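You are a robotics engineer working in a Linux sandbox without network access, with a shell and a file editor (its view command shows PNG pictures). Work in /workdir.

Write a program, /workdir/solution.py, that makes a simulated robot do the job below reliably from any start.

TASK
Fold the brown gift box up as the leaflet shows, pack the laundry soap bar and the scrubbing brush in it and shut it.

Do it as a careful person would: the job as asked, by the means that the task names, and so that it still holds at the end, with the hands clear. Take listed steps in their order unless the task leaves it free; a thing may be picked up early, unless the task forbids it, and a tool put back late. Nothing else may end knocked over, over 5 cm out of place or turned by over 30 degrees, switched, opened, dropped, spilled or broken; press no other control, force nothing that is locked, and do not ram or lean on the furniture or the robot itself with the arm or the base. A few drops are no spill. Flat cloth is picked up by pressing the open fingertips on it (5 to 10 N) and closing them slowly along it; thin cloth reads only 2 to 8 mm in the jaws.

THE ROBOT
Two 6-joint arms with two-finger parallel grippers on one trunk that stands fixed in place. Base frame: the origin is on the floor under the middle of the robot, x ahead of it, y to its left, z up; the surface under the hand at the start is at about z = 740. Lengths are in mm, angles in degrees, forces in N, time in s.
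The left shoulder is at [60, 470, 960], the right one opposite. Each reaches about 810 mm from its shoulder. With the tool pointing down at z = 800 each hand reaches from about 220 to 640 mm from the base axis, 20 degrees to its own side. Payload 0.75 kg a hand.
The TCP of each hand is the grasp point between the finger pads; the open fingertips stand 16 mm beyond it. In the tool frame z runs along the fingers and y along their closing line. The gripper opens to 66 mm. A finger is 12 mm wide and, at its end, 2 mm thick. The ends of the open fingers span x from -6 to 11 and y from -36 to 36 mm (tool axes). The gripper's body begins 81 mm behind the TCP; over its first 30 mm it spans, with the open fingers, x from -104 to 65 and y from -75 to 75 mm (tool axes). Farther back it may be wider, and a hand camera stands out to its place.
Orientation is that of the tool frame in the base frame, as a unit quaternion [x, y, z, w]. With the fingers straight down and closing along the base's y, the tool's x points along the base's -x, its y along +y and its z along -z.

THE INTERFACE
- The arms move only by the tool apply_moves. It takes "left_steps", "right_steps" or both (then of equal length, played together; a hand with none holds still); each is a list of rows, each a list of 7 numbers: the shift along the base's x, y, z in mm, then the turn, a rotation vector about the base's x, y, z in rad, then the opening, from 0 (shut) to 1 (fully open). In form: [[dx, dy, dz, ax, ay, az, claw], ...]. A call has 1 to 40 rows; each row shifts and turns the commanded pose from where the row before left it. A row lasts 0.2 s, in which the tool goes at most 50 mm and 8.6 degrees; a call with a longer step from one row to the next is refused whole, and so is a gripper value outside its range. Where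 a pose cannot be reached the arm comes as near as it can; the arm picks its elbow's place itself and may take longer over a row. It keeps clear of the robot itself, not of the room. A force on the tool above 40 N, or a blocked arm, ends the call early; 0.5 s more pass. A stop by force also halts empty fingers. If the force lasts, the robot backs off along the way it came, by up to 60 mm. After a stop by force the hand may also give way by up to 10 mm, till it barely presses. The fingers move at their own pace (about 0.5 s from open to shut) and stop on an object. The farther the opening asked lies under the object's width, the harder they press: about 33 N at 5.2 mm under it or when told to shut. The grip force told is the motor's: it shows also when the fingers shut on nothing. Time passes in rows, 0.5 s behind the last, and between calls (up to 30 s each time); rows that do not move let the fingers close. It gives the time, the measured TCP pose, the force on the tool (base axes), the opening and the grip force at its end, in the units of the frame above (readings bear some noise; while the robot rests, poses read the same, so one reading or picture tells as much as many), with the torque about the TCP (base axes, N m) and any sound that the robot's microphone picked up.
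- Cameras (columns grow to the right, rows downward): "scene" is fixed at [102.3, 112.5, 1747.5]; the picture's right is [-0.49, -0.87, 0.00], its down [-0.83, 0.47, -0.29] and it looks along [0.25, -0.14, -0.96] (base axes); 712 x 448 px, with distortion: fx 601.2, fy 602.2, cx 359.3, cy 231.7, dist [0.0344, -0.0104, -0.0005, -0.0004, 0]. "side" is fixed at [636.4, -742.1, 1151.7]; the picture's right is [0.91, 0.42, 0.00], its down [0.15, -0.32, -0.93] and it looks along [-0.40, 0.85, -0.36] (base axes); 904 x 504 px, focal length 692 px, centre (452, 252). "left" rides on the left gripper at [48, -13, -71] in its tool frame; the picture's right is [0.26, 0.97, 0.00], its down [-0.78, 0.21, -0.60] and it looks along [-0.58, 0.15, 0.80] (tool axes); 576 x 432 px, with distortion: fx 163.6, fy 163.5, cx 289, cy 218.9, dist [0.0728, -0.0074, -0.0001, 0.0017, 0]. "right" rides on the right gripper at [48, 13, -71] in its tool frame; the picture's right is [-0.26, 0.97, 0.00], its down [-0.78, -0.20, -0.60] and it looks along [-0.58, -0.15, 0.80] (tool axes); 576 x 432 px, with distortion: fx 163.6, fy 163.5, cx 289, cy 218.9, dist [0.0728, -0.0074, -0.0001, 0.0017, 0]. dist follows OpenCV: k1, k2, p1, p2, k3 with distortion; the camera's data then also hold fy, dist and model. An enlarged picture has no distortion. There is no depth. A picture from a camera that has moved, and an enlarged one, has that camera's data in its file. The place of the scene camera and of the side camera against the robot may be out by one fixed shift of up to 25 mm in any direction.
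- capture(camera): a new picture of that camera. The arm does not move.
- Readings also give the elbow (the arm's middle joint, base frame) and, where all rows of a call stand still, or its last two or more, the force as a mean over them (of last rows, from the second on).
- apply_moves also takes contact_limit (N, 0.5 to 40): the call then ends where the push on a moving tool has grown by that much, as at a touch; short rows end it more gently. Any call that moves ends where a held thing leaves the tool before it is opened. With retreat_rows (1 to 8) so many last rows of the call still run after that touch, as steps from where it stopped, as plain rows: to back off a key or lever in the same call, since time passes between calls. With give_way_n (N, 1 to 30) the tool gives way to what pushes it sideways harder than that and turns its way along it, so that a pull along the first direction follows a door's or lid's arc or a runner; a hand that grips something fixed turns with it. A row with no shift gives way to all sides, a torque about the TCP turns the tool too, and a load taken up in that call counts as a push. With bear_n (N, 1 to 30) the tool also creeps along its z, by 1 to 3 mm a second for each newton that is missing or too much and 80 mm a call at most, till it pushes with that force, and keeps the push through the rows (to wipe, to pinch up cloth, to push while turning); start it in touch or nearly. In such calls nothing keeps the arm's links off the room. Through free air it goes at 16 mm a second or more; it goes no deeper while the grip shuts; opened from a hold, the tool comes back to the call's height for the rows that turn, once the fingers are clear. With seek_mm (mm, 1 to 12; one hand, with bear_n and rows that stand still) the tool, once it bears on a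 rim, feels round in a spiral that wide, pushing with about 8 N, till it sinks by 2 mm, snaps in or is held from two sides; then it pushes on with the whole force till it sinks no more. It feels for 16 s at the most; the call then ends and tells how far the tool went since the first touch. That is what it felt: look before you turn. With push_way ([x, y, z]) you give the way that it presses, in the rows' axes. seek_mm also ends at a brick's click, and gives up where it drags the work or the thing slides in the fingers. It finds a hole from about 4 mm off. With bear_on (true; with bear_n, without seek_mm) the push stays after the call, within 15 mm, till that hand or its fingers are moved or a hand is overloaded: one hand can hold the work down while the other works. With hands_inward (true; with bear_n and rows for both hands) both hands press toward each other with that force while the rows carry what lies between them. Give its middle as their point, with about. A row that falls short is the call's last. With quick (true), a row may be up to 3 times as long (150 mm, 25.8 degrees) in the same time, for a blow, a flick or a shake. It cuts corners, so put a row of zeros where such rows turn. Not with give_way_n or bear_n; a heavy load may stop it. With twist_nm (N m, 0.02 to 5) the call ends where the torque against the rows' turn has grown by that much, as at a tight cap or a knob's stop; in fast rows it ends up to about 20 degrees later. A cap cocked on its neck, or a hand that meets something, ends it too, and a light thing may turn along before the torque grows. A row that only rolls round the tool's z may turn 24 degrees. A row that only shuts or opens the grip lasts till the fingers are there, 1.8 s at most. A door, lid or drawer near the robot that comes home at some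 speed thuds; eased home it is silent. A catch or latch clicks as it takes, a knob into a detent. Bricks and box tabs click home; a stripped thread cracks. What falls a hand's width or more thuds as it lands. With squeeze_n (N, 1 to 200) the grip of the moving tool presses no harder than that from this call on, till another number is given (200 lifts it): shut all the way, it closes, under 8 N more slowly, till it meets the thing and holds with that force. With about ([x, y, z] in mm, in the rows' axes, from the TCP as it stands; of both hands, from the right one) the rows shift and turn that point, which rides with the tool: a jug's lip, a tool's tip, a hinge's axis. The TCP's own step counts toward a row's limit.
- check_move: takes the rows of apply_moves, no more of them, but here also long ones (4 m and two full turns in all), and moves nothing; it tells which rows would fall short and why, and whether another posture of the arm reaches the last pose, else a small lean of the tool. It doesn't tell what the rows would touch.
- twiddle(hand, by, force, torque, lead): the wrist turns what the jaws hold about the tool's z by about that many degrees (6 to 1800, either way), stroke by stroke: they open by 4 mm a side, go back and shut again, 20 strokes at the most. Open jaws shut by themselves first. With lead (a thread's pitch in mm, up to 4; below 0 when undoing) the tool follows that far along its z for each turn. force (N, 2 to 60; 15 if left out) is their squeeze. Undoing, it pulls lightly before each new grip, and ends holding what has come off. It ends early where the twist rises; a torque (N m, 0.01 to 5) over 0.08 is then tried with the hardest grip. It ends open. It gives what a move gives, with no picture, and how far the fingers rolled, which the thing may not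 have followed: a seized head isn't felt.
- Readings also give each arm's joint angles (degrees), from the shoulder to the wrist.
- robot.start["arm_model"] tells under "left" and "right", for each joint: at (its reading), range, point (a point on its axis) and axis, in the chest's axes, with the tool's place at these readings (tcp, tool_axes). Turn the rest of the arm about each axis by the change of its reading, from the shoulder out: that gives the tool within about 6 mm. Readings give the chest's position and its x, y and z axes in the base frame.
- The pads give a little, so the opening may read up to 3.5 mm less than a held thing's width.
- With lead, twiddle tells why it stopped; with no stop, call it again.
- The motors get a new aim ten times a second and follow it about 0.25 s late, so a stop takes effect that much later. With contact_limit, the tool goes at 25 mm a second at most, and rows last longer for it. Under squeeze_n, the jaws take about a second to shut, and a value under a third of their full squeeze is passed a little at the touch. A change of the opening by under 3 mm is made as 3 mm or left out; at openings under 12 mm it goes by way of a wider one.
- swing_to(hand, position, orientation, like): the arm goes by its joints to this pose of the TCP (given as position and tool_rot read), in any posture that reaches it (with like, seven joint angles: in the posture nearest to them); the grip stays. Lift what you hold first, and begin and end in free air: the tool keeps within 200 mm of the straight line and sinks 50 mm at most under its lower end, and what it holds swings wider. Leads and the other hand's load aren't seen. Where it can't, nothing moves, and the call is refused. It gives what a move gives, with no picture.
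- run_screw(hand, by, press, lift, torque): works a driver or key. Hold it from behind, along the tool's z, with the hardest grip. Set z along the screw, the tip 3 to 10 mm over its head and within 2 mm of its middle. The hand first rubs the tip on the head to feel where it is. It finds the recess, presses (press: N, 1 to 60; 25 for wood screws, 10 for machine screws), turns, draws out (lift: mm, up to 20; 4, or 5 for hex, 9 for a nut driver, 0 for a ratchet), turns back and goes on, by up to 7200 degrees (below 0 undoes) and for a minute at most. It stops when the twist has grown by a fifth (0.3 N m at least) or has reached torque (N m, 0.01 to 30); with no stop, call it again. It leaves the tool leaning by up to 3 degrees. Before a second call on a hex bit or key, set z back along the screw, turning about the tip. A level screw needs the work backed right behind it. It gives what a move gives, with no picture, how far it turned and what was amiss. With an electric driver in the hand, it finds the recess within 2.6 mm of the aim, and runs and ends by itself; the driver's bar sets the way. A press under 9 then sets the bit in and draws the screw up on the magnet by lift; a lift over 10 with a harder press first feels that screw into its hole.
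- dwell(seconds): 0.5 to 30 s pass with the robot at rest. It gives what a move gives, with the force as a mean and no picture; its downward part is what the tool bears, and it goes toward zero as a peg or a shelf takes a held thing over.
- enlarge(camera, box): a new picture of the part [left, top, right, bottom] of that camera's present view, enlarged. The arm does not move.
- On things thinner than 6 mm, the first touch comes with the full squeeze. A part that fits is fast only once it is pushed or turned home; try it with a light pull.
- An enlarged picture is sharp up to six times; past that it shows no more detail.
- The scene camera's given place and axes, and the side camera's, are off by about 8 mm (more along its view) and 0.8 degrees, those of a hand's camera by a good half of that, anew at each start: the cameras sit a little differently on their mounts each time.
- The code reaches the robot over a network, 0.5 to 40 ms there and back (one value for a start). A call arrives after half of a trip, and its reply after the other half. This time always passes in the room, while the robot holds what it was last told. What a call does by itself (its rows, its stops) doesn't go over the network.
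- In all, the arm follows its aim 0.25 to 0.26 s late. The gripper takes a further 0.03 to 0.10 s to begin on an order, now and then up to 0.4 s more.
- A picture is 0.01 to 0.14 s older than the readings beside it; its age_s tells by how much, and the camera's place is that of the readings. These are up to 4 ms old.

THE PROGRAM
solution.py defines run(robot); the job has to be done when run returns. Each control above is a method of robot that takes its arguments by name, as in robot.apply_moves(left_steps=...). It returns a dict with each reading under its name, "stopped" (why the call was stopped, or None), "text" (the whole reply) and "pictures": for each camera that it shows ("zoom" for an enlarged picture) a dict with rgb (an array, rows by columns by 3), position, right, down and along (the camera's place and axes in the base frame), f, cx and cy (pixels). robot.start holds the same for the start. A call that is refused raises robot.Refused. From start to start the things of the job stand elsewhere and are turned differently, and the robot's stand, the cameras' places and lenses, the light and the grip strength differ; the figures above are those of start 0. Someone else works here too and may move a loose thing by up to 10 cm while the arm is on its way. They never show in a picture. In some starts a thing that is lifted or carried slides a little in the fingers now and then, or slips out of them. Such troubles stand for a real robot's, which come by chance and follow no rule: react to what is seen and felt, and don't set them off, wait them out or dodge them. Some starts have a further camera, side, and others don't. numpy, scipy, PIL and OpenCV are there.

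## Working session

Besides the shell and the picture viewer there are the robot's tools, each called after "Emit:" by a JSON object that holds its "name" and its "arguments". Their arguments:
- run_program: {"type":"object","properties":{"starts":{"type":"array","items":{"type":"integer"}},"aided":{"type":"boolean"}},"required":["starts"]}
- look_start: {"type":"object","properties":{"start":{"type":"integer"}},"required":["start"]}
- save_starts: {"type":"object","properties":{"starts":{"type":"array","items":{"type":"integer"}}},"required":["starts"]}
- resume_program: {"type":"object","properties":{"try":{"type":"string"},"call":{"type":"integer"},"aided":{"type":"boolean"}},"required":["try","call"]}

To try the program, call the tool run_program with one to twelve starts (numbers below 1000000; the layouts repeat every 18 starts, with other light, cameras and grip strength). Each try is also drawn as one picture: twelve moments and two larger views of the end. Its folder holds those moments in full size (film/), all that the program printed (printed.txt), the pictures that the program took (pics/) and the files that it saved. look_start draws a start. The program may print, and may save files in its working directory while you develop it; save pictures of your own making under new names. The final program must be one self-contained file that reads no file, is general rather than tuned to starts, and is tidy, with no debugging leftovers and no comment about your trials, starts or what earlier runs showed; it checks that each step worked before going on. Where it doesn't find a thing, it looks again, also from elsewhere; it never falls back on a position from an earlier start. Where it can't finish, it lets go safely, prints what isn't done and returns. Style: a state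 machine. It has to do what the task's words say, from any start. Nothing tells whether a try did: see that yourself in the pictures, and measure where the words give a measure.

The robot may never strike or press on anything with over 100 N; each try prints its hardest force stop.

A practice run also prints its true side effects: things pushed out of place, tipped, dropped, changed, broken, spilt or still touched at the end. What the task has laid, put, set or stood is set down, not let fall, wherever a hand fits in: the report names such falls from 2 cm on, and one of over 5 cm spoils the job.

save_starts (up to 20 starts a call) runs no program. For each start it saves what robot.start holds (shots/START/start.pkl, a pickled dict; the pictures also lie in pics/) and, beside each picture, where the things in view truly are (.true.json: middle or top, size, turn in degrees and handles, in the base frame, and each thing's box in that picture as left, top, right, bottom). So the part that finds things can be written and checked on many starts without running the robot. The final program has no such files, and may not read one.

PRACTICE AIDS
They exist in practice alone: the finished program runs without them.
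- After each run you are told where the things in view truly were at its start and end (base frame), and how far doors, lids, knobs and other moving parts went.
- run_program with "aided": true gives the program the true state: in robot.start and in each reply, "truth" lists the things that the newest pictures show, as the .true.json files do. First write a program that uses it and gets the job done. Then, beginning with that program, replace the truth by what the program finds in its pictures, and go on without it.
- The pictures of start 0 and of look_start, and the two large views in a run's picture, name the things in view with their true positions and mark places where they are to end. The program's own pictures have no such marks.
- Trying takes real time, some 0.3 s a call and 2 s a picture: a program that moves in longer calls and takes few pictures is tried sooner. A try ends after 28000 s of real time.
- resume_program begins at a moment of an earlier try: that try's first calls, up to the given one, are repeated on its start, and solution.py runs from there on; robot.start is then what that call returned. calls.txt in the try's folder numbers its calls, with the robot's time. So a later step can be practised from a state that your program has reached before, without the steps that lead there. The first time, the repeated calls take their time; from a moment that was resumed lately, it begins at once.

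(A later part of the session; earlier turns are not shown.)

```bash
cd /workdir; cat src/m3_plan.py src/m4_vision.py
```

```text
# ---------------------------------------------------------------- planning

SIZES = {"soap bar": np.array([105.0, 48.0, 28.0]), "brush": np.array([100.0, 44.0, 31.0])}
LOW_JOINTS = np.array([-170.0, -95.0, 8.0, -160.0, 16.0, -162.0])
HIGH_JOINTS = np.array([170.0, 66.0, 165.0, 160.0, 120.0, 162.0])
LONGEST_STRETCH = 585.0
HOVER = 90.0
EASY, BEARABLE = 3.0, 4.0  # costs of plans
PARKED = {"left": np.array([12.0, -25.0, 115.0, 0.0, 80.0, 0.0]), "right": np.array([12.0, -25.0, 115.0, 0.0, 80.0, 0.0])}


@dataclass
class World:
    """What is known of the room. The x of `edge` and of `leaflet` points away from the robot."""
    box: Frame
    edge: Frame
    leaflet: Frame
    things: dict
    angles: dict

    def distance(self, points, skip=()):
        """Distance from points to the robot's platform and trunk, the leaflet and the loose things."""
        nearest = np.minimum(cuboid_distance(points, *PLATFORM), np.hypot(points[..., 0], points[..., 1]) - TRUNK_RADIUS)
        local = self.leaflet.inverse()(points)
        nearest = np.minimum(nearest, np.maximum(0.3 * local[..., 2] - 0.95 * local[..., 0], abs(local[..., 1]) - 260))
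        for name, frame in self.things.items():
            if name not in skip:
                size = SIZES[name]
                nearest = np.minimum(nearest, cuboid_distance(frame.inverse()(points), size * (-0.5, -0.5, 0),
                                                              size * (0.5, 0.5, 1)))
        return nearest


@dataclass
class Way:
    """One way in which a hand may do its part of a step, as key poses in the box frame."""
    cost: float
    keys: list
    style: object = None


class Choice:
    """Ways with equally many key poses, less those that would run into the table or the box."""

    def __init__(self, ways, stages, touched=()):
        tcp = np.array([[key.tcp for key in way.keys] for way in ways])
        rot = np.array([[key.rot for key in way.keys] for way in ways])
        width = np.array([[key.width for key in way.keys] for way in ways])
        balls = hand_balls(tcp, rot, width)
        fingers, body = balls[..., :FINGER_COUNT, :], balls[..., FINGER_COUNT:, :]
        room = (body[..., 2] - HAND_RADII[FINGER_COUNT:]).min((1, 2)) - 8
        for key, angles in stages:
            room = np.minimum(room, (box_distance(body[:, key], angles) - HAND_RADII[FINGER_COUNT:]).min(1) - 8)
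            room = np.minimum(room, (box_distance(fingers[:, key], angles, touched) - HAND_RADII[:FINGER_COUNT]).min(1))
        keep = np.flatnonzero(room > 0)
        self.ways = [ways[i] for i in keep]
        self.tcp, self.rot, self.width = tcp[keep], rot[keep], width[keep]
        self.cost = np.array([way.cost for way in self.ways]) + np.maximum(0, 1 - room[keep] / 6)

    def within_reach(self, hand, world, touched=()):
        """The numbers of the ways that this arm can go, with their costs and the arm's spheres."""
        tcp, rot = world.box(self.tcp), world.box.rot @ self.rot
        q, stretch, _, _ = arm_inverse(hand, tcp, rot)
        slack = np.minimum(q - LOW_JOINTS, HIGH_JOINTS - q).min((1, 2))
        stretch = stretch.max(1)
        smooth = abs(np.diff(q, axis=1)).max((1, 2)) < 120
        found = np.flatnonzero((slack > 0) & (stretch < LONGEST_STRETCH) & smooth)
        balls = arm_balls(hand, tcp[found], rot[found], self.width[found])
        room = (world.distance(balls, touched) - ARM_RADII).min((1, 2))
        cost = (self.cost[found] + np.maximum(0, 1 - slack[found] / 15) + np.maximum(0, stretch[found] - 545) / 40
                + np.maximum(0, 1 - room / 30))
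        free = room > 8
        return found[free], cost[free], balls[free]


@functools.cache
def tool_turns(leans, azimuths, rolls):
    """Orientations of the tool that point down, upright or leaning, each with its lean."""
    return [(lean, tool_axes(turn(Z, azimuth) @ (sind(lean), 0, -cosd(lean)), Y) @ turn(Z, roll))
            for lean in leans for azimuth in range(0, 360, azimuths if lean else 360) for roll in range(0, 360, rolls)]


def anchor_ways(spots, leans=(0, 15, 28, 40), azimuths=30, rolls=45):
    """Shut fingers that press on one of these spots."""
    return [Way((lean / 35) ** 2, [tip_at(spot + Z * (HOVER - 20), rot), tip_at(spot, rot)], spot)
            for spot in spots for lean, rot in tool_turns(leans, azimuths, rolls)]


@dataclass
class Plan:
    """Which hand works in which way, and how the other one holds the box meanwhile."""
    cost: float
    hand: str
    way: Way
    anchor: Way = None


def best_plan(step, world, enough=0.0):
    """The cheapest plan for a step, or the first whose cost is low enough, or None."""
    best = None
    for hand in HANDS:
        numbers, costs, balls = step.work.within_reach(hand, world, step.touched)
        if len(numbers) and step.anchors:
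            holds, hold_costs, hold_balls = step.anchors.within_reach(OTHER[hand], world, step.touched)
            spots = np.array([step.anchors.ways[i].style for i in holds]).reshape(-1, 3)
            hold_costs = hold_costs + np.where(world.edge.inverse()(world.box(spots))[:, 0] > 25, 0, np.inf)
        for i in np.argsort(costs)[:12]:
            way = step.work.ways[numbers[i]]
            bound = best.cost if best else 12.0
            if costs[i] >= bound or not step.allows(way, world):
                continue
            if not step.anchors:
                best = Plan(costs[i], hand, way)
                continue
            totals = costs[i] + hold_costs + step.anchor_cost(way, spots)
            order = np.argsort(totals)
            for first in range(0, len(order), 60):
                some = order[first:first + 60]
                if totals[some[0]] >= bound:
                    break
                gaps = arm_gap(balls[i], hold_balls[some]).min(1)
                paid = np.where(gaps > 12, totals[some] + np.maximum(0, 45 - gaps) / 15, np.inf)
                if paid.min() < bound:
                    bound = paid.min()
                    best = Plan(bound, hand, way, step.anchors.ways[holds[some[paid.argmin()]]])
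            if best and best.cost <= enough:
                return best
    return best


def plan_cost(step, world):
    plan = best_plan(step, world, enough=1.2)
    return max(1.0, plan.cost) if plan and plan.cost < BEARABLE else 2 * BEARABLE


def joint_line(hand, start, end, count):
    """Poses along a straight line between two sets of joint angles and openings."""
    return [posed(hand, q) for q in np.linspace(start, end, count)]


def find_route(world, starts, goals):
    """Pairs of postures through which both arms get from their starts to their goals without touching anything."""
    stops = {}
    for hand in HANDS:
        raised = [pose.shifted(Z * 110) for pose in (starts[hand], goals[hand])]
        stops[hand] = [posture(hand, starts[hand]), posture(hand, goals[hand]), np.append(PARKED[hand], goals[hand].width)]
        stops[hand] += [posture(hand, pose) for pose in raised if arm_inverse(hand, pose.tcp, pose.rot)[1] < 600]

    @functools.cache
    def sweep(hand, a, b):
        poses = joint_line(hand, stops[hand][a], stops[hand][b], 16)
        balls = np.array([arm_balls(hand, pose.tcp, pose.rot, pose.width) for pose in poses])
        room = np.minimum(world.distance(balls), box_distance(world.box.inverse()(balls), world.angles))
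        return balls, (np.minimum(room, balls[..., 2] - TABLE_Z) - ARM_RADII).min(1)

    def is_free(here, there):
        (left, left_room), (right, right_room) = (sweep(hand, a, b) for hand, a, b in zip(HANDS, here, there))
        between = np.array([arm_gap(one, other[None])[0] for one, other in zip(left, right)])
        return all(room.min() > min(30, room[0] - 4, room[-1] - 4) and room[1:-1].min() > min(8, room[0] - 4)
                   for room in (left_room, right_room, between))

    def duration(here, there):
        return 15 + max(abs(stops[hand][a] - stops[hand][b])[:6].max() for hand, a, b in zip(HANDS, here, there))

    pairs = list(itertools.product(*(range(len(stops[hand])) for hand in HANDS)))
    queue, reached = [(0.0, [(0, 0)])], set()
    while queue:
        time, route = heapq.heappop(queue)
        if route[-1] in reached or (len(route) > 1 and not is_free(*route[-2:])):
            continue
        if route[-1] == (1, 1):
            return [{hand: stops[hand][i] for hand, i in zip(HANDS, pair)} for pair in route]
        reached.add(route[-1])
        for pair in pairs:
            heapq.heappush(queue, (time + duration(route[-1], pair), route + [pair]))
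    raise Trouble("no free way for the arms")


def travel(rig, world, goals):
    """Takes the hands through free air to their goals. A hand without a goal stays, or comes back."""
    route = find_route(world, rig.aim, {**rig.aim, **goals})
    paths = {hand: [] for hand in HANDS}
    for here, there in zip(route, route[1:]):
        count = 1
        for hand in HANDS:
            poses = joint_line(hand, here[hand], there[hand], 9)
            for a, b in zip(poses, poses[1:]):
                spin = np.degrees(np.linalg.norm(to_rotvec(b.rot @ a.rot.T)))
                count = max(count, 8 * np.linalg.norm(b.tcp - a.tcp) / 42, 8 * spin / 7.8)
        for hand in HANDS:
            paths[hand] += joint_line(hand, here[hand], there[hand], int(count) + 2)[1:]
    rig.move(paths, step=49.0, angle=8.5)


# ---------------------------------------------------------------- seeing the box

class View:
    """One picture. Cardboard stands out by its `tone`, the log of red over blue, whatever the light."""

    def __init__(self, source, picture, reading=None):
        self.source, self.reading = source, reading
        axes = np.stack([picture[key] for key in ("right", "down", "along")], 1)
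        self.camera = self.given = Frame(Rotation.from_matrix(axes).as_matrix(), np.array(picture["position"], float))
        self.focal = np.array([picture["f"], picture.get("fy", picture["f"])])
        self.centre = np.array([picture["cx"], picture["cy"]])
        self.lens = np.array(picture.get("dist", np.zeros(5)), float)
        log = np.log(cv2.GaussianBlur(np.float32(picture["rgb"]), (0, 0), 0.7) + 8)
        lit = log.max(-1) > np.percentile(log[..., 0], 85) - 1.15
        self.maps = np.dstack([log[..., 0] - log[..., 2], log.mean(-1), cv2.erode(np.float32(lit), np.ones((3, 3)))])

    def gain(self, square):
        return 1 + square * (self.lens[0] + square * (self.lens[1] + square * self.lens[4]))

    def project(self, points):
        """The pixels of points in the base frame; far outside the picture for what the lens cannot show."""
        local = (points - self.camera.origin) @ self.camera.rot
        x, y = (local[..., i] / np.maximum(local[..., 2], 1e-3) for i in (0, 1))
        square = np.minimum(x * x + y * y, 5.0)
        gain, (p1, p2) = self.gain(square), self.lens[2:4]
        bent = np.stack([x * gain + 2 * p1 * x * y + p2 * (square + 2 * x * x),
                         y * gain + 2 * p2 * x * y + p1 * (square + 2 * y * y)], -1)
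        return np.where(square[..., None] < 5, self.centre + self.focal * bent, -9999.0)

    def sample(self, pixels):
        """Tone, lightness and whether they can be trusted, at an array of pixels."""
        flat = np.float32(pixels).reshape(-1, 2)
        padded = np.pad(flat, ((0, -len(flat) % 512 or 512), (0, 0))).reshape(-1, 512, 2)
        found = cv2.remap(self.maps, padded, None, cv2.INTER_LINEAR, borderMode=cv2.BORDER_CONSTANT)
        return found.reshape(-1, 3)[:len(flat)].reshape(*pixels.shape[:-1], 3)

    def mask(self, balls, radii, blocks):
        """Leaves out of the picture these spheres and these cuboids, each given as a frame and two corners."""
        height, width = self.maps.shape[:2]
        bent = (np.dstack(np.meshgrid(np.arange(1.5, width, 4), np.arange(1.5, height, 4))) - self.centre) / self.focal
        straight = bent
        for _ in range(6):
            straight = bent / self.gain(np.minimum((straight * straight).sum(-1, keepdims=True), 5))
        rays = unit(np.dstack([straight, np.ones(straight.shape[:2])])) @ self.camera.rot.T
        balls = balls - self.camera.origin
        reach = np.linalg.norm(balls, axis=1)
        apart = reach > radii + 8
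        hidden = (rays @ balls[apart].T > np.sqrt(reach[apart] ** 2 - radii[apart] ** 2)).any(-1)
        for frame, low, high in blocks:
            eye, way = frame.inverse()(self.camera.origin), rays @ frame.rot + 1e-9
            near, far = np.sort([(low - eye) / way, (high - eye) / way], 0)
            hidden |= np.maximum(near.max(-1), 0) < far.min(-1)
        self.maps[..., 2] *= cv2.resize(np.float32(~hidden), (width, height))


class Outline:
    """The panels as convex slabs, and their outlines cut into short straight pieces, on the flat blank."""
    PIECE = 17.0

    def __init__(self):
        self.names = list(PANELS)
        self.planes = np.tile([0.0, 0.0, 1.0, BOARD], (len(PANELS), 10, 1))
        self.planes[:, -1] = 0, 0, -1, 0
        pieces = []
        for number, panel in enumerate(PANELS.values()):
            corners = np.pad(panel.outline, ((0, 0), (0, 1)))
            for edge, (a, b) in enumerate(zip(corners, np.roll(corners, 1, 0))):
                out = unit(np.cross(b - a, Z))
                out *= np.sign(out @ (a - corners.mean(0)))
                self.planes[number, edge] = *out, out @ a
                count = int(np.ceil(np.linalg.norm(b - a) / self.PIECE))
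                pieces += [(number, a + (b - a) * (i + 0.5) / count, (b - a) / count, out) for i in range(count)]
        self.panel, self.middle, self.span, self.out = map(np.array, zip(*pieces))
        tabs = (self.middle[:, 1] < -195) & (abs(abs(self.middle[:, 0]) - 52) < 16)
        self.middle[tabs] -= Y * 2.4
        self.carries = np.array([[crease in lineage(name) for crease in CREASES] for name in PANELS])

    def posed(self, box, angles):
        """The rotations and origins of all panels in the base frame."""
        frames = panel_frames(angles)
        return (box.rot @ np.array([frames[name].rot for name in self.names]),
                box(np.array([frames[name].origin for name in self.names])))

    def first_hit(self, rots, origins, eye, points):
        """How far beyond each point the ray from the eye first meets a panel, and which one."""
        normals = self.planes[..., :3] @ np.swapaxes(rots, 1, 2)
        gaps = self.planes[..., 3] - (normals * (eye - origins)[:, None]).sum(-1)
        rates = (unit(points - eye) @ normals.reshape(-1, 3).T).reshape(-1, *gaps.shape) + 1e-12
        enter = np.where(rates < 0, gaps / rates, 0).max(-1)
        leave = np.where(rates > 0, gaps / rates, np.inf).min(-1)
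        hits = np.where(enter < leave, enter, np.inf)
        return hits.min(-1) - np.linalg.norm(points - eye, axis=-1), hits.argmin(-1)

    def contours(self, view, rots, origins, among=None):
        """The pieces of outline that the camera sees against the table or against cardboard well behind them."""
        chosen = np.arange(len(self.panel)) if among is None else np.flatnonzero(among[self.panel])
        panel, eye = self.panel[chosen], view.camera.origin
        middle, span, out = ((rots[panel] @ part[chosen, :, None])[..., 0] for part in (self.middle, self.span, self.out))
        up, middle = rots[panel, :, 2], middle + origins[panel]
        sight = eye - middle - up * BOARD / 2
        above, before = (sight * up).sum(-1, keepdims=True), (sight * out).sum(-1, keepdims=True)
        on_top = (above > 0) != (before > 0)
        middle = middle + up * BOARD * on_top
        across = unit(out * abs(above) + up * abs(before) * (2 * on_top - 1))
        stride = view.project(middle + across) - view.project(middle)
        seen = np.flatnonzero(view.sample(view.project(middle + across))[:, 1] > 0)
        behind, backing = self.first_hit(rots, origins, eye, middle[seen] + across[seen] * 2.5)
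        inside, _ = self.first_hit(rots, origins, eye, middle[seen] - across[seen] * 0.7)
        flush = (abs(((middle[seen] - origins[backing]) * rots[backing, :, 2]).sum(-1)) < 7) & (behind < np.inf)
        kept = (behind > 7) & (inside > -9) & ~flush
        seen = seen[kept]
        return Contours(panel[seen], middle[seen], span[seen], across[seen], stride[seen], np.isinf(behind[kept]))


@dataclass
class Contours:
    """Pieces of the box's contours in one view. `across` points away from the cardboard; `stride` is a mm of it in pixels."""
    panel: np.ndarray
    middle: np.ndarray
    span: np.ndarray
    across: np.ndarray
    stride: np.ndarray
    bare: np.ndarray

    @property
    def scale(self):
        return np.linalg.norm(self.stride, axis=-1)

    def evidence(self, view, reach):
        """How much it looks like such a contour, from 0 to 1, at each pixel up to `reach` from where it should be."""
        points = view.project(self.middle[:, None] + self.span[:, None] * np.linspace(-0.4, 0.4, 5)[:, None])
        steps = np.arange(-reach - 2, reach + 3)[:, None] * unit(self.stride)[:, None, None]
        found = view.sample(points[:, :, None] + steps)
        profile, trusted = found.mean(1), found[..., 2].mean(1) > 0.7
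        drop = (profile[:, :-4] + profile[:, 1:-3] - profile[:, 3:-1] - profile[:, 4:]) / 2
        strength = np.where(self.bare[:, None], np.maximum(drop[..., 0], 0) / 0.15, abs(drop[..., 1]) / 0.2)
        return strength ** 2 / (1 + strength ** 2), trusted[:, :-4] & trusted[:, 4:], strength

    def offsets(self, view, spread):
        """How far out each piece is seen, in mm, and how sure that is. `spread` is the doubt beforehand, in pixels."""
        reach = int(min(40, 2.5 * spread.max(initial=0) + 2))
        likeness, trusted, strength = self.evidence(view, reach)
        peaks = (strength[:, 1:-1] >= strength[:, :-2]) & (strength[:, 1:-1] > strength[:, 2:]) & trusted[:, 1:-1]
        steps = np.arange(1 - reach, reach)
        scores = np.where(peaks, likeness[:, 1:-1] ** 2 * np.exp(-0.5 * (steps / spread[:, None]) ** 2), 0)
        best, rows = scores.argmax(1), np.arange(len(scores))
        low, top, high = (strength[rows, best + i] for i in range(3))
        shift = steps[best] + 0.5 * (high - low) / np.maximum(2 * top - low - high, 1e-6)
        return shift / self.scale, scores.max(1) / (scores.sum(1) + 0.06)

    def support(self, view, slack):
        """For each piece, from -1 to 1, whether the picture shows it within `slack` mm; 0 where it cannot tell."""
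        likeness, trusted, _ = self.evidence(view, 4)
        near = np.exp(-0.5 * (np.arange(-4, 5) / (1.0 + slack * self.scale[:, None])) ** 4)
        length = np.linalg.norm(view.project(self.middle + self.span) - view.project(self.middle), axis=-1)
        weight = trusted[:, 4] * np.minimum(length / 12, 1) * np.where(self.bare, 1, 0.7)
        return weight * np.clip(3 * ((likeness * trusted * near).max(1) - 0.42), -1, 1), weight


OUTLINE = Outline()


class Ground:
    """A view laid onto the table top: how much warmer and how much lighter than the table each cell looks."""
    CELL = 4.0
    CORNER = np.array([40.0, -660.0])
    SHAPE = (220, 330)

    def __init__(self, view):
        self.eye = view.camera.origin
        self.cells = self.CORNER + self.CELL * np.moveaxis(np.indices(self.SHAPE), 0, -1)
        tone, light, trust = np.moveaxis(view.sample(view.project(np.dstack([self.cells, np.full(self.SHAPE, TABLE_Z)]))), -1, 0)
        self.known = (trust > 0.9) & (np.linalg.norm(self.cells - self.eye[:2], axis=-1) < 4 * (self.eye[2] - TABLE_Z))
        middle = self.known & (abs(self.cells - (450, 0)) < (230, 450)).all(-1)
        self.known &= middle.sum() > 500
        grey = np.percentile(tone[middle], 18) if self.known.any() else 0.0
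        self.warmth = tone - grey
        self.lightness = light - (np.median(light[middle & (abs(self.warmth) < 0.08)]) if self.known.any() else 0.0)

    def rising(self, values, low, high):
        """-1 up to `low`, 1 from `high` on, 0 where the cell was not seen."""
        return np.float32(np.interp(values, (low, high), (-1, 1)) * self.known)

    def match(self, likeness, place, solids, rim):
        """How well convex solids, given by their corners as they stand at `place`, fit at each cell instead."""
        shadows = []
        for corners in solids:
            scale = (self.eye[2] - TABLE_Z) / np.maximum(self.eye[2] - corners[:, 2:], 100)
            shadows.append((self.eye[:2] + (corners[:, :2] - self.eye[:2]) * scale - place[:2]) / self.CELL)
        half = int(min(130, abs(np.vstack(shadows)).max() + 2.5 * rim / self.CELL))
        shape = np.zeros((2 * half + 1, 2 * half + 1), np.uint8)
        for shadow in shadows:
            cv2.fillConvexPoly(shape, cv2.convexHull(np.int32((shadow[:, ::-1] + half) * 8)), 1, cv2.LINE_8, 3)
        template = shape - cv2.GaussianBlur(np.float32(shape), (0, 0), rim / self.CELL)
        return cv2.matchTemplate(np.pad(likeness, half), template, cv2.TM_CCORR) / abs(template).sum()


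def best_place(grounds, likenesses, solids, near, reach, yaws, rim):
    """The place on the table, within reach of `near`, where solids fit best, and how well they fit there."""
    allowed = np.linalg.norm(grounds[0].cells - near[:2], axis=-1) < reach
    best = (-np.inf, None)
    for yaw in yaws:
        frame = on_table([*near[:2], yaw])
        fit = sum(ground.match(likeness, near, [frame(corners) for corners in solids], rim)
                  for ground, likeness in zip(grounds, likenesses))
        cell = np.unravel_index(np.where(allowed, fit, -np.inf).argmax(), fit.shape)
        if fit[cell] > best[0]:
            best = (fit[cell], np.array([*grounds[0].cells[cell], yaw]))
    return best


def twist(before, after):
    """The small motion from one frame to another, as the shift of the base's origin and the turn."""
    spin = to_rotvec(after.rot @ before.rot.T)
    return np.append(after.origin - before.origin - np.cross(spin, before.origin), spin)


class Sight:
    """A Kalman filter over the box's place, its creases, and how the arms and the cameras truly stand."""
    PART = {"box": slice(0, 3), "angles": slice(3, 17), "left": slice(17, 35), "right": slice(35, 53), "scene": slice(53, 59)}
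    DRIFT = np.concatenate([[1.0, 1.0, 0.4], np.full(14, 0.5), Calibration.DRIFT, Calibration.DRIFT, [0.3] * 3, [0.01] * 3])

    def __init__(self):
        self.state = np.zeros(len(self.DRIFT))
        self.cov = np.diag(np.concatenate([self.DRIFT[:17], Calibration.SPREAD, Calibration.SPREAD, [14] * 3, [0.6] * 3]) ** 2)

    @property
    def box(self):
        return on_table(self.state[:3])

    @property
    def angles(self):
        return dict(zip(CREASES, self.state[self.PART["angles"]].tolist()))

    def calibration(self, hand):
        return Calibration(hand, self.state[self.PART[hand]])

    def assume(self, index, values, spreads):
        """Forgets what was known of a part of the state, and takes these values for it."""
        index = np.atleast_1d(np.arange(len(self.state))[index])
        self.state[index], self.cov[index], self.cov[:, index] = values, 0, 0
        self.cov[index, index] = np.square(spreads)

    def assume_angle(self, name, angle, spread):
        self.assume(3 + CREASES.index(name), angle, spread)

    def camera(self, view, change=0.0):
        values = self.state[self.PART[view.source]] + change
        if view.source not in HANDS:
            return nudged(view.given, values)
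        calibration = Calibration(view.source, values)
        return calibration.camera(calibration.true_pose(view.reading))

    def camera_twists(self, view):
        steps = np.eye(len(self.state[self.PART[view.source]])) * 0.05
        return np.array([twist(self.camera(view), self.camera(view, step)) for step in steps]).T / 0.05

    def box_twists(self, rots, origins):
        """How a unit of each of the box's coordinates, and a degree of each crease, move what they carry."""
        points, axes = (np.array(part)[..., None] for part in zip(*map(crease_axis, CREASES)))
        points = np.vstack([self.box.origin, (rots[1:] @ points)[..., 0] + origins[1:]])
        axes = np.radians(np.vstack([Z, (rots[1:] @ axes)[..., 0]]))
        return np.vstack([np.eye(6)[:2], np.hstack([np.cross(points, axes), axes])]).T

    def refine(self, views, among=None, rounds=7):
        """Takes in what the views show of the contours of the panels, looking ever closer round where they should be."""
        start, prior = self.state.copy(), self.cov + np.diag(self.DRIFT ** 2)
        firmness, cov = np.linalg.inv(prior), 0.0
        twists = [self.camera_twists(view) for view in views]
        for width in 0.55 ** np.arange(rounds):
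            posed_panels, found = OUTLINE.posed(self.box, self.angles), []
            box_twists = self.box_twists(*posed_panels)
            for view, camera_twists in zip(views, twists):
                view.camera = self.camera(view)
                contours = OUTLINE.contours(view, *posed_panels, among)
                wrenches = np.hstack([contours.across, np.cross(contours.middle, contours.across)])
                rows = np.zeros((len(wrenches), len(start)))
                rows[:, :17] = wrenches @ box_twists
                rows[:, 3:17] *= OUTLINE.carries[contours.panel]
                rows[:, self.PART[view.source]] = -wrenches @ camera_twists
                doubt = np.sqrt((rows @ (prior * width ** 2 + cov) * rows).sum(1))
                offsets, sure = contours.offsets(view, doubt * contours.scale + 1.2)
                noise = (0.6 / contours.scale) ** 2 + np.where(contours.bare, 0.6, 1.5) ** 2 + (doubt / 4) ** 2
                found.append((rows, offsets, sure, noise))
            rows, offsets, sure, noise = map(np.concatenate, zip(*found))
            weights = sure / noise
            for _ in range(5):
                cov = np.linalg.inv(firmness + rows.T @ (rows * weights[:, None]))
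                change = cov @ (rows.T @ (weights * offsets) - firmness @ (self.state - start))
                weights = sure / (noise + (offsets - rows @ change) ** 2)
            self.state = self.state + change
        self.cov = cov
        for view in views:
            view.camera = self.camera(view)

    def support(self, views, angles, among=None, slack=1.0):
        """For each panel, how much speaks for its contours on balance, and how much of them is in view."""
        posed_panels, sums = OUTLINE.posed(self.box, angles), np.zeros((2, len(PANELS)))
        for view in views:
            contours = OUTLINE.contours(view, *posed_panels, among)
            sums += [np.bincount(contours.panel, part, len(PANELS)) for part in contours.support(view, slack)]
        return sums

    def search_box(self, views, near, reach, turn_by):
        """Looks for the box all over a part of the table; returns how well it fits."""
        grounds = [Ground(view) for view in views]
        solids = [frame(np.pad(PANELS[name].outline, ((0, 0), (0, 1)), constant_values=BOARD))
                  for name, frame in panel_frames(self.angles).items()]
        likenesses = [ground.rising(ground.warmth, 0.2, 0.45) for ground in grounds]
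        fit, place = best_place(grounds, likenesses, solids, near, reach, near[2] + np.arange(-turn_by, turn_by + 1, 5), 14)
        self.assume(self.PART["box"], place, (4, 4, 2))
        return fit

    def scan(self, views, choices):
        """Takes that one of these settings of some creases whose panels the views show best."""
        among = np.isin(OUTLINE.names, list(choices[0]))
        scores = [self.support(views, {**self.angles, **choice}, among, 1.5)[0].sum() for choice in choices]
        for name, angle in choices[int(np.argmax(scores))].items():
            self.assume_angle(name, angle, 2.5)
        return scores
```

```bash
cd /workdir; cat src/m5_skills.py
```

```text
# ---------------------------------------------------------------- the steps of folding

ANCHOR_PRESS = 27.0
SIDEWAYS = (-34, -22, -10, 0, 10, 22, 34)


@dataclass
class Hinge:
    """A crease that lies on the table, with the length of board beyond it."""
    out: np.ndarray
    at: float
    length: float

    @property
    def along(self):
        return np.cross(Z, self.out)

    @property
    def axis(self):
        return np.cross(self.out, Z)

    def radial(self, angle):
        return self.out * cosd(angle) + Z * sind(angle)

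    def point(self, angle, radius, offset):
        return self.out * self.at + self.along * offset + Z * BOARD / 2 + self.radial(angle) * radius

    def facing(self, finger, lean, sideways):
        """The tool's orientation with that finger's pad facing the crease, leaning back from it and sideways."""
        return turn(self.out, sideways) @ tool_axes(-self.out * sind(lean) - Z * cosd(lean), self.out * finger)


def hinge_of(name):
    return Hinge(PANELS[name].out, PANELS[name].at, PANELS[name].length)


def edge_of(name, angles):
    """The middle of a panel's outer edge."""
    panel = PANELS[name]
    return panel_frames(angles)[name](panel.out * (panel.at + panel.length))


def grid(xs, ys):
    return [np.array([x, y, BOARD]) for x in xs for y in ys]


class Step:
    """Something that one hand does to the box, mostly while the other hand pins the blank to the table."""
    touched = ()
    anchors = None
    push = 5.0
    result = {}

    def allows(self, way, world):
        return True

    def anchor_cost(self, way, spots):
        """An anchor off the line of the push lets the blank swing round."""
        torque = self.push * abs(spots @ self.hinge.along - way.style.offset) / 1000
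        return np.where(torque < 0.75, (torque / 0.45) ** 2, np.inf)

    def pin(self, job, plan, preload):
        """Presses the other hand's shut fingers on the blank, braced against the coming push."""
        rig, hand = job.rig, OTHER[plan.hand]
        box = job.seen[hand]
        rig.press_on(hand, plan.anchor.keys[-1].seen_from(box), box.rot @ preload - ANCHOR_PRESS * Z)

    def unpin(self, job, plan):
        rig, hand = job.rig, OTHER[plan.hand]
        here = rig.pose(hand).opened(0)
        rig.go(hand, here, step=15)
        rig.go(hand, here.shifted(Z * 20), step=5)
        rig.go(hand, plan.anchor.keys[0].seen_from(job.seen[hand]), step=25)


@dataclass
class Grip:
    """How the working finger stands to a crease."""
    finger: int
    offset: float
    rot: np.ndarray
    lean: float = 0.0


class Nick(Step):
    """Bends a flat panel for the first time, so that its edge stays off the table.

    One finger presses on the board behind the crease, the other pinches the panel's edge, and the hand tips over.
    """
    BEND = 33.0
    FIRST_LEAN = 6.0
    PRESS = 27.0
    SQUEEZE = 14.0

    def __init__(self, name, angles, offsets):
        self.name, self.hinge, self.touched = name, hinge_of(name), [name, PANELS[name].parent]
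        self.result = {name: 12.0}
        hinge, ways = self.hinge, []
        for offset, finger, sideways in itertools.product(offsets, (1, -1), SIDEWAYS):
            grip = Grip(finger, offset, hinge.facing(finger, self.FIRST_LEAN, sideways))
            landed = tip_at(hinge.point(0, (hinge.length + JAW) / 2 + 0.7, offset) - Z * BOARD / 2, grip.rot, JAW, finger)
            level = swung(landed, finger, hinge.axis, self.FIRST_LEAN - 2.5)
            bent = [swung(level, -finger, hinge.axis, a) for a in (self.BEND / 2, self.BEND)]
            ways.append(Way((sideways / 22) ** 2 + abs(offset) / 200, [landed.shifted(Z * HOVER), landed, *bent], grip))
        self.work = Choice(ways, [(1, angles), (3, {**angles, name: self.BEND})], self.touched)

    def allows(self, way, world):
        return world.edge.inverse()(world.box(way.keys[1].tip(way.style.finger)))[0] > 15

    def perform(self, job, plan):
        rig, hand, finger = job.rig, plan.hand, plan.way.style.finger
        box = job.seen[hand]
        axis, inward = box.rot @ self.hinge.axis, -box.rot @ self.hinge.out
        landing = plan.way.keys[1].seen_from(box)
        for _ in range(3):
            rig.press_on(hand, landing, -20 * Z)
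            self.level(job, plan, axis)
            rig.push(hand, inward * 4)
            rig.go(hand, rig.aim[hand].opened(0), stuck=True, squeeze_n=self.SQUEEZE)
            pinch = rig.pose(hand)
            job.note(f"pinched {pinch.width:.1f}")
            if not self.hinge.length - 20 < pinch.width < self.hinge.length - 1:
                break
            # The inner finger stands on the panel itself; the outer one has found the edge.
            self.let_go(rig, hand, finger)
            landing = tip_at(pinch.tip(finger) - inward * 3.5, turn(axis, -2) @ pinch.rot, JAW, finger)
        else:
            raise Trouble(f"no pinch across the crease of the {self.name}")
        for bend in (6, 7, 7, 7, 6):
            if rig.pose(hand).width < self.hinge.length - 8:
                break
            pinch = swung(rig.aim[hand].opened(rig.pose(hand).width), -finger, axis, bend)
            rig.go(hand, rig.sprung(hand, pinch, -0.6 * Z * (self.PRESS + rig.effort(hand)[2])).opened(0), angle=2.5, stuck=True)
            job.note(f"bent {rig.pose(hand).width:.1f}")
        self.let_go(rig, hand, finger)
        rig.go(hand, rig.aim[hand].shifted(Z * 45), step=25)

    def let_go(self, rig, hand, finger):
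        """Eases the grip and the press, and opens fully only when the inner finger is off the board."""
        here = rig.pose(hand)
        eased = tip_at(here.tip(-finger), here.rot, min(JAW, here.width + 5), -finger)
        rig.go(hand, eased, eased.shifted(Z * 12), step=14, squeeze_n=200)
        rig.go(hand, tip_at(here.tip(-finger) + Z * 14, here.rot, JAW, -finger))

    def level(self, job, plan, axis):
        """Tips the pressing hand until the inner finger bears the load and the outer one just clears the table."""
        rig, hand, finger = job.rig, plan.hand, plan.way.style.finger
        floor = None
        for _ in range(18):
            press = -rig.effort(hand)[2]
            balance = np.clip(rig.moment(hand) @ axis / max(press, 10) / (JAW / 2000), -1, 1)
            outer = rig.pose(hand).tip(finger)[2]
            if balance > -0.25:
                floor = outer
            job.note(f"level out {outer:.2f} bal {balance:.2f}")
            if floor is None:
                stride = -1.2
            elif balance > -0.65:
                stride = 1.2 if balance > 0.5 else 0.5
            elif outer - floor > 0.6:
                stride = 0.2 - (outer - floor)
            else:
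                return
            tipped = swung(rig.aim[hand], finger * balance, axis, stride)
            rig.go(hand, rig.sprung(hand, tipped, Z * 0.5 * (press - self.PRESS)), stuck=True)
        raise Trouble("the fingers did not come level")


class Fold(Step):
    """Gets a finger under a panel's raised edge and bends it over, so far that it stands when it has sprung back."""
    OPENING = 30.0
    TOE_IN = 6.0
    DEPTH = 11.0
    push = 7.0

    def __init__(self, name, angles, offsets, spots, top=165.0, press=29.0):
        self.name, self.top, self.press = name, top, press
        self.result = {name: 0.57 * top - 7.5}
        self.result.update({ear: -35.0 for ear in EARS if PANELS[ear].parent == name})
        self.hinge, self.touched = self.crease(angles)
        self.start = np.clip(np.degrees(np.arcsin(self.edge_height(angles) / self.hinge.length)), 4, 70)
        bends, ways = np.linspace(45, top, 4), []
        for offset, finger, lean, sideways in itertools.product(offsets, (1, -1), (16, 24, 32), SIDEWAYS):
            grip = Grip(finger, offset, self.hinge.facing(finger, lean, sideways), lean)
            outside = self.on_arc(grip, self.start).shifted(self.hinge.out * 20)
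            keys = [outside.shifted(Z * HOVER), outside, *(self.on_arc(grip, a) for a in bends)]
            ways.append(Way((sideways / 34) ** 2 + ((lean - 24) / 14) ** 2, keys, grip))
        stages = [{**angles, name: a} for a in bends]
        self.work = Choice(ways, [(1, angles), *enumerate(stages, 2)], self.touched)
        self.anchors = Choice(anchor_ways(lying(spots, angles)), [(1, stage) for stage in stages[1:]])

    def crease(self, angles):
        return hinge_of(self.name), [self.name]

    def edge_height(self, angles):
        return min(edge_of(self.name, angles)[2], self.hinge.length)

    def on_arc(self, grip, angle):
        """While the panel is low its edge rests on the pad; then the fingertip bears on its face."""
        slope = max(90 - grip.lean - self.TOE_IN, angle)
        edge = self.hinge.point(angle, self.hinge.length, grip.offset)
        depth = min(self.DEPTH, (edge[2] - 4) / sind(slope)) if angle < 90 else self.DEPTH
        return tip_at(edge - self.hinge.radial(slope) * depth, grip.rot, self.OPENING, grip.finger)

    def force_at(self, angle):
        """Across the panel to bend it, and toward the crease to keep the hold while the panel is low."""
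        return self.hinge.radial(angle + 90) * 300 / self.hinge.length - self.hinge.radial(angle) * np.interp(angle, (15, 80), (7, 0))

    def sweep(self, job, plan, angles):
        box = job.seen[plan.hand]
        path = [(self.on_arc(plan.way.style, a).seen_from(box), box.rot @ self.force_at(a)) for a in angles]
        job.rig.follow(plan.hand, path, most=6, note=job.note)

    def perform(self, job, plan):
        rig, hand, box = job.rig, plan.hand, job.seen[plan.hand]
        self.pin(job, plan, self.hinge.out * 4)
        rig.go(hand, plan.way.keys[1].shifted(Z * 2).seen_from(box), step=25)
        rig.settle(hand)
        reach = min(self.top, 150)
        self.sweep(job, plan, [self.start, *np.linspace(self.start + 12, reach, int((reach - self.start) / 26) + 2)])
        if self.press:
            for share in (0.6, 0.85, 1, 1):
                rig.hold_force(hand, box.rot @ self.hinge.radial(self.top + 85) * self.press * share, tries=1)
                job.note("press")
        back = [self.on_arc(plan.way.style, a).seen_from(box) for a in np.linspace(reach, reach / 2 + 5, 4)]
        rig.go(hand, *back, back[-1].shifted(Z * 45 + box.rot @ self.hinge.out * 15), step=20)
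        self.unpin(job, plan)


class StandSide(Fold):
    """Pushes a side upright again. Tucking its ears leaves it leaning outward."""
    push = 3.0

    def __init__(self, name, angles, spots):
        super().__init__(name, angles, (-30, 0, 30), spots, top=94.0, press=0.0)
        self.result = {name: 85.0}


class RaiseFront(Fold):
    """Lifts the front wall, with the wall top and the inner wall on it, until it stands against the sides."""

    def __init__(self, angles):
        spots = grid((-55, -25, 0, 25, 55), (-10, 20, 45))
        super().__init__("front wall", angles, (-20, 0, 20), spots, top=92.0, press=0.0)

    def crease(self, angles):
        reach = np.linalg.norm(edge_of("inner wall", angles)[1:] + (76.5, 0))
        return Hinge(-Y, 76.5, reach), ROLL

    def edge_height(self, angles):
        return min(edge_of("inner wall", angles)[2], self.hinge.length)


class TuckEar(Step):
    """Sweeps an ear round until it nearly lies against its side, so that it stays turned in.

    A push on the ear's top edge would tip the side over at first, so the sweep begins with the fingertip, low down.
    """
    RADIUS = 45.0
    HEIGHT = 18.0
    TOP = 55.8
    LAST = 168.0

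    def __init__(self, name, angles):
        side = PANELS[name].parent
        self.name, self.touched, self.result = name, [name, side], {name: 88.0, side: 72.0}
        self.up, self.away = PANELS[side].out, PANELS[name].out
        self.frame = functools.cache(lambda a: panel_frames({side: np.interp(a, (0, 70, 120, 160), (angles[side], 89, 89, 83)), name: a})[name])
        self.start, ways = angles[name] - 17, []
        normals = np.array([self.frame(a).rot[:, 2] for a in (5, 55)])
        inside = self.frame(min(0, angles[name])).inverse()
        for (lean, rot), finger in itertools.product(tool_turns((10, 19, 28), 30, 20), (1, -1)):
            low = (FINGER_EDGES * (1, finger, 1) @ rot.T @ normals.T).max() < 0.04 or self.start > 30
            if low and finger * rot[:, 1] @ normals[0] < -0.6:
                grip = Grip(finger, 0.0, rot)
                first, *rest = (self.on_arc(grip, a) for a in (self.start, 45, 90, 130, self.LAST))
                if min(inside(first.tip(-finger) - rot[:, 2] * above)[2] for above in (0, 38)) > 12:
                    ways.append(Way((lean / 26) ** 2, [first.shifted(Z * 75), first, *rest], grip))
        self.work = Choice(ways, [(key, {**angles, side: 80}) for key in range(1, 6)], self.touched)
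        spots = lying(grid(-self.up[0] * np.array([0, 25, 50]), (-105, -50, -25, 0, 25, 50, 105)), angles)
        self.anchors = Choice(anchor_ways(spots), [(1, angles), (1, {**angles, name: 90})])

    def on_arc(self, grip, angle):
        """The pose in which the finger just touches the ear at this angle."""
        frame, height = self.frame(angle), self.HEIGHT
        rot = (frame.rot.T @ grip.rot) * (1, grip.finger, 1)
        tips, edges = FINGER_CORNERS @ rot.T, FINGER_EDGES @ rot.T
        tops = tips + edges * ((self.TOP - height - tips @ self.up) / (edges @ self.up))[:, None]
        radius = self.RADIUS - np.interp(angle, (60, 120), (0, 1)) * (tops @ self.away).mean()
        tip = self.up * (91.5 + height) + self.away * (73.2 + radius) - Z * max(tips[:, 2].max(), tops[:, 2].max())
        return tip_at(frame(tip), grip.rot, np.interp(angle, (0, 60, 115, 150), (JAW, 40, 40, 14)), grip.finger)

    def anchor_cost(self, way, spots):
        return (np.linalg.norm(spots - self.up * 91.5 - self.away * 73.2, axis=1) / 220) ** 2 + (abs(spots[:, 1]) > 76)

    def perform(self, job, plan):
        rig, hand, grip, box = job.rig, plan.hand, plan.way.style, job.seen[plan.hand]
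        self.pin(job, plan, np.zeros(3))
        rig.go(hand, plan.way.keys[1].seen_from(box), step=25)
        rig.settle(hand, within=3, tries=1)
        angles = np.linspace(self.start, self.LAST, int((self.LAST - self.start) / 28) + 2)[1:]
        path = [(self.on_arc(grip, a).seen_from(box), box.rot @ self.frame(a).rot[:, 2] * 3) for a in (*angles, self.LAST)]
        rig.follow(hand, path, most=4, note=job.note)
        back = [self.on_arc(grip, a).seen_from(box) for a in (140, 115, 95)]
        rig.go(hand, *back, back[-1].shifted(Z * 65), step=20)
        self.unpin(job, plan)


class RollOver(Step):
    """Rolls the inner wall over the front ears with one finger while the other finger backs the front wall."""
    RADIUS = 42.0
    touched = ROLL
    push = 8.0
    result = dict.fromkeys(ROLL, 90.0)

    def __init__(self, angles):
        self.name, self.hinge = "inner wall", hinge_of("front wall")
        self.edge, ways = edge_of("inner wall", angles), []
        for offset, finger, sideways in itertools.product((-35, 0, 35), (1, -1), SIDEWAYS[1:-1]):
            grip = Grip(finger, offset, self.hinge.facing(finger, 25, sideways), sideways)
            first = tip_at(self.edge + self.hinge.along * offset - Y * 18 - Z * 20, grip.rot, 40, -finger)
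            keys = [first.shifted(Z * 60), first, *(self.on_arc(grip, a) for a in (0, 60, 120, 175))]
            ways.append(Way((sideways / 22) ** 2 + (offset / 45) ** 2, keys, grip))
        stages = [{**angles, "front wall": 90, "wall top": a / 2, "inner wall": a / 2} for a in (0, 60, 90, 120, 175)]
        self.work = Choice(ways, [(1, angles), (3, stages[1]), (4, stages[3]), (5, stages[4])], ROLL)
        spots = lying(grid((-55, -25, 0, 25, 55), (20, 45, 100, 120)), angles)
        self.anchors = Choice(anchor_ways(spots), [(1, stage) for stage in stages])

    def anchor_cost(self, way, spots):
        return super().anchor_cost(way, spots) + np.interp(spots[:, 1], (20, 76, 100), (0, 0.5, 2))

    def on_arc(self, grip, angle):
        """The leading fingertip bears on the inner wall; past the level, the other one bears on the front wall."""
        lean = np.interp(angle, (100, 170), (25, 0))
        inward = np.interp(angle, (0, 90, 180), (-1.4, 3, 8.3)) + self.RADIUS * sind(angle)
        tip = self.hinge.point(90, self.hinge.length + self.RADIUS * cosd(angle) + 3 * sind(angle), grip.offset) + Y * inward
        width = 40 + angle / 9 if angle < 100 else (inward + 1.4) / cosd(lean)
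        return tip_at(tip, self.hinge.facing(grip.finger, lean, grip.lean), width, -grip.finger)

    def perform(self, job, plan):
        rig, hand, grip, box = job.rig, plan.hand, plan.way.style, job.seen[plan.hand]
        self.pin(job, plan, -Y * 4)
        first, upright = plan.way.keys[1], self.on_arc(grip, 0)
        rig.go(hand, first.seen_from(box), step=25)
        rig.settle(hand, within=3, tries=1)
        path = [(upright.shifted((first.tcp - upright.tcp) * (1, 0.5, 0.25)), Y * 3), (upright, Y * 4)]
        for a in (20, 45, 70, 90, 105, 120, 135, 150, 165):
            force = self.hinge.radial(180 + a) * 8 if a < 100 else Y * 5 - Z * 8 * sind(a)
            path.append((self.on_arc(grip, a), force))
        rig.follow(hand, [(pose.seen_from(box), box.rot @ force) for pose, force in path], most=10, note=job.note)
        job.roll_experiment(self, plan)
        self.unpin(job, plan)


def lying(spots, angles):
    """Those spots that lie well within a panel that is flat on the table."""
    frames = panel_frames(angles)
    flat = [PANELS[name].outline for name, frame in frames.items() if frame.rot[2, 2] > cosd(4)]
    return [spot for spot in spots if any(cuboid_distance(spot[:2], o.min(0), o.max(0)) < -8 for o in flat)]
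```

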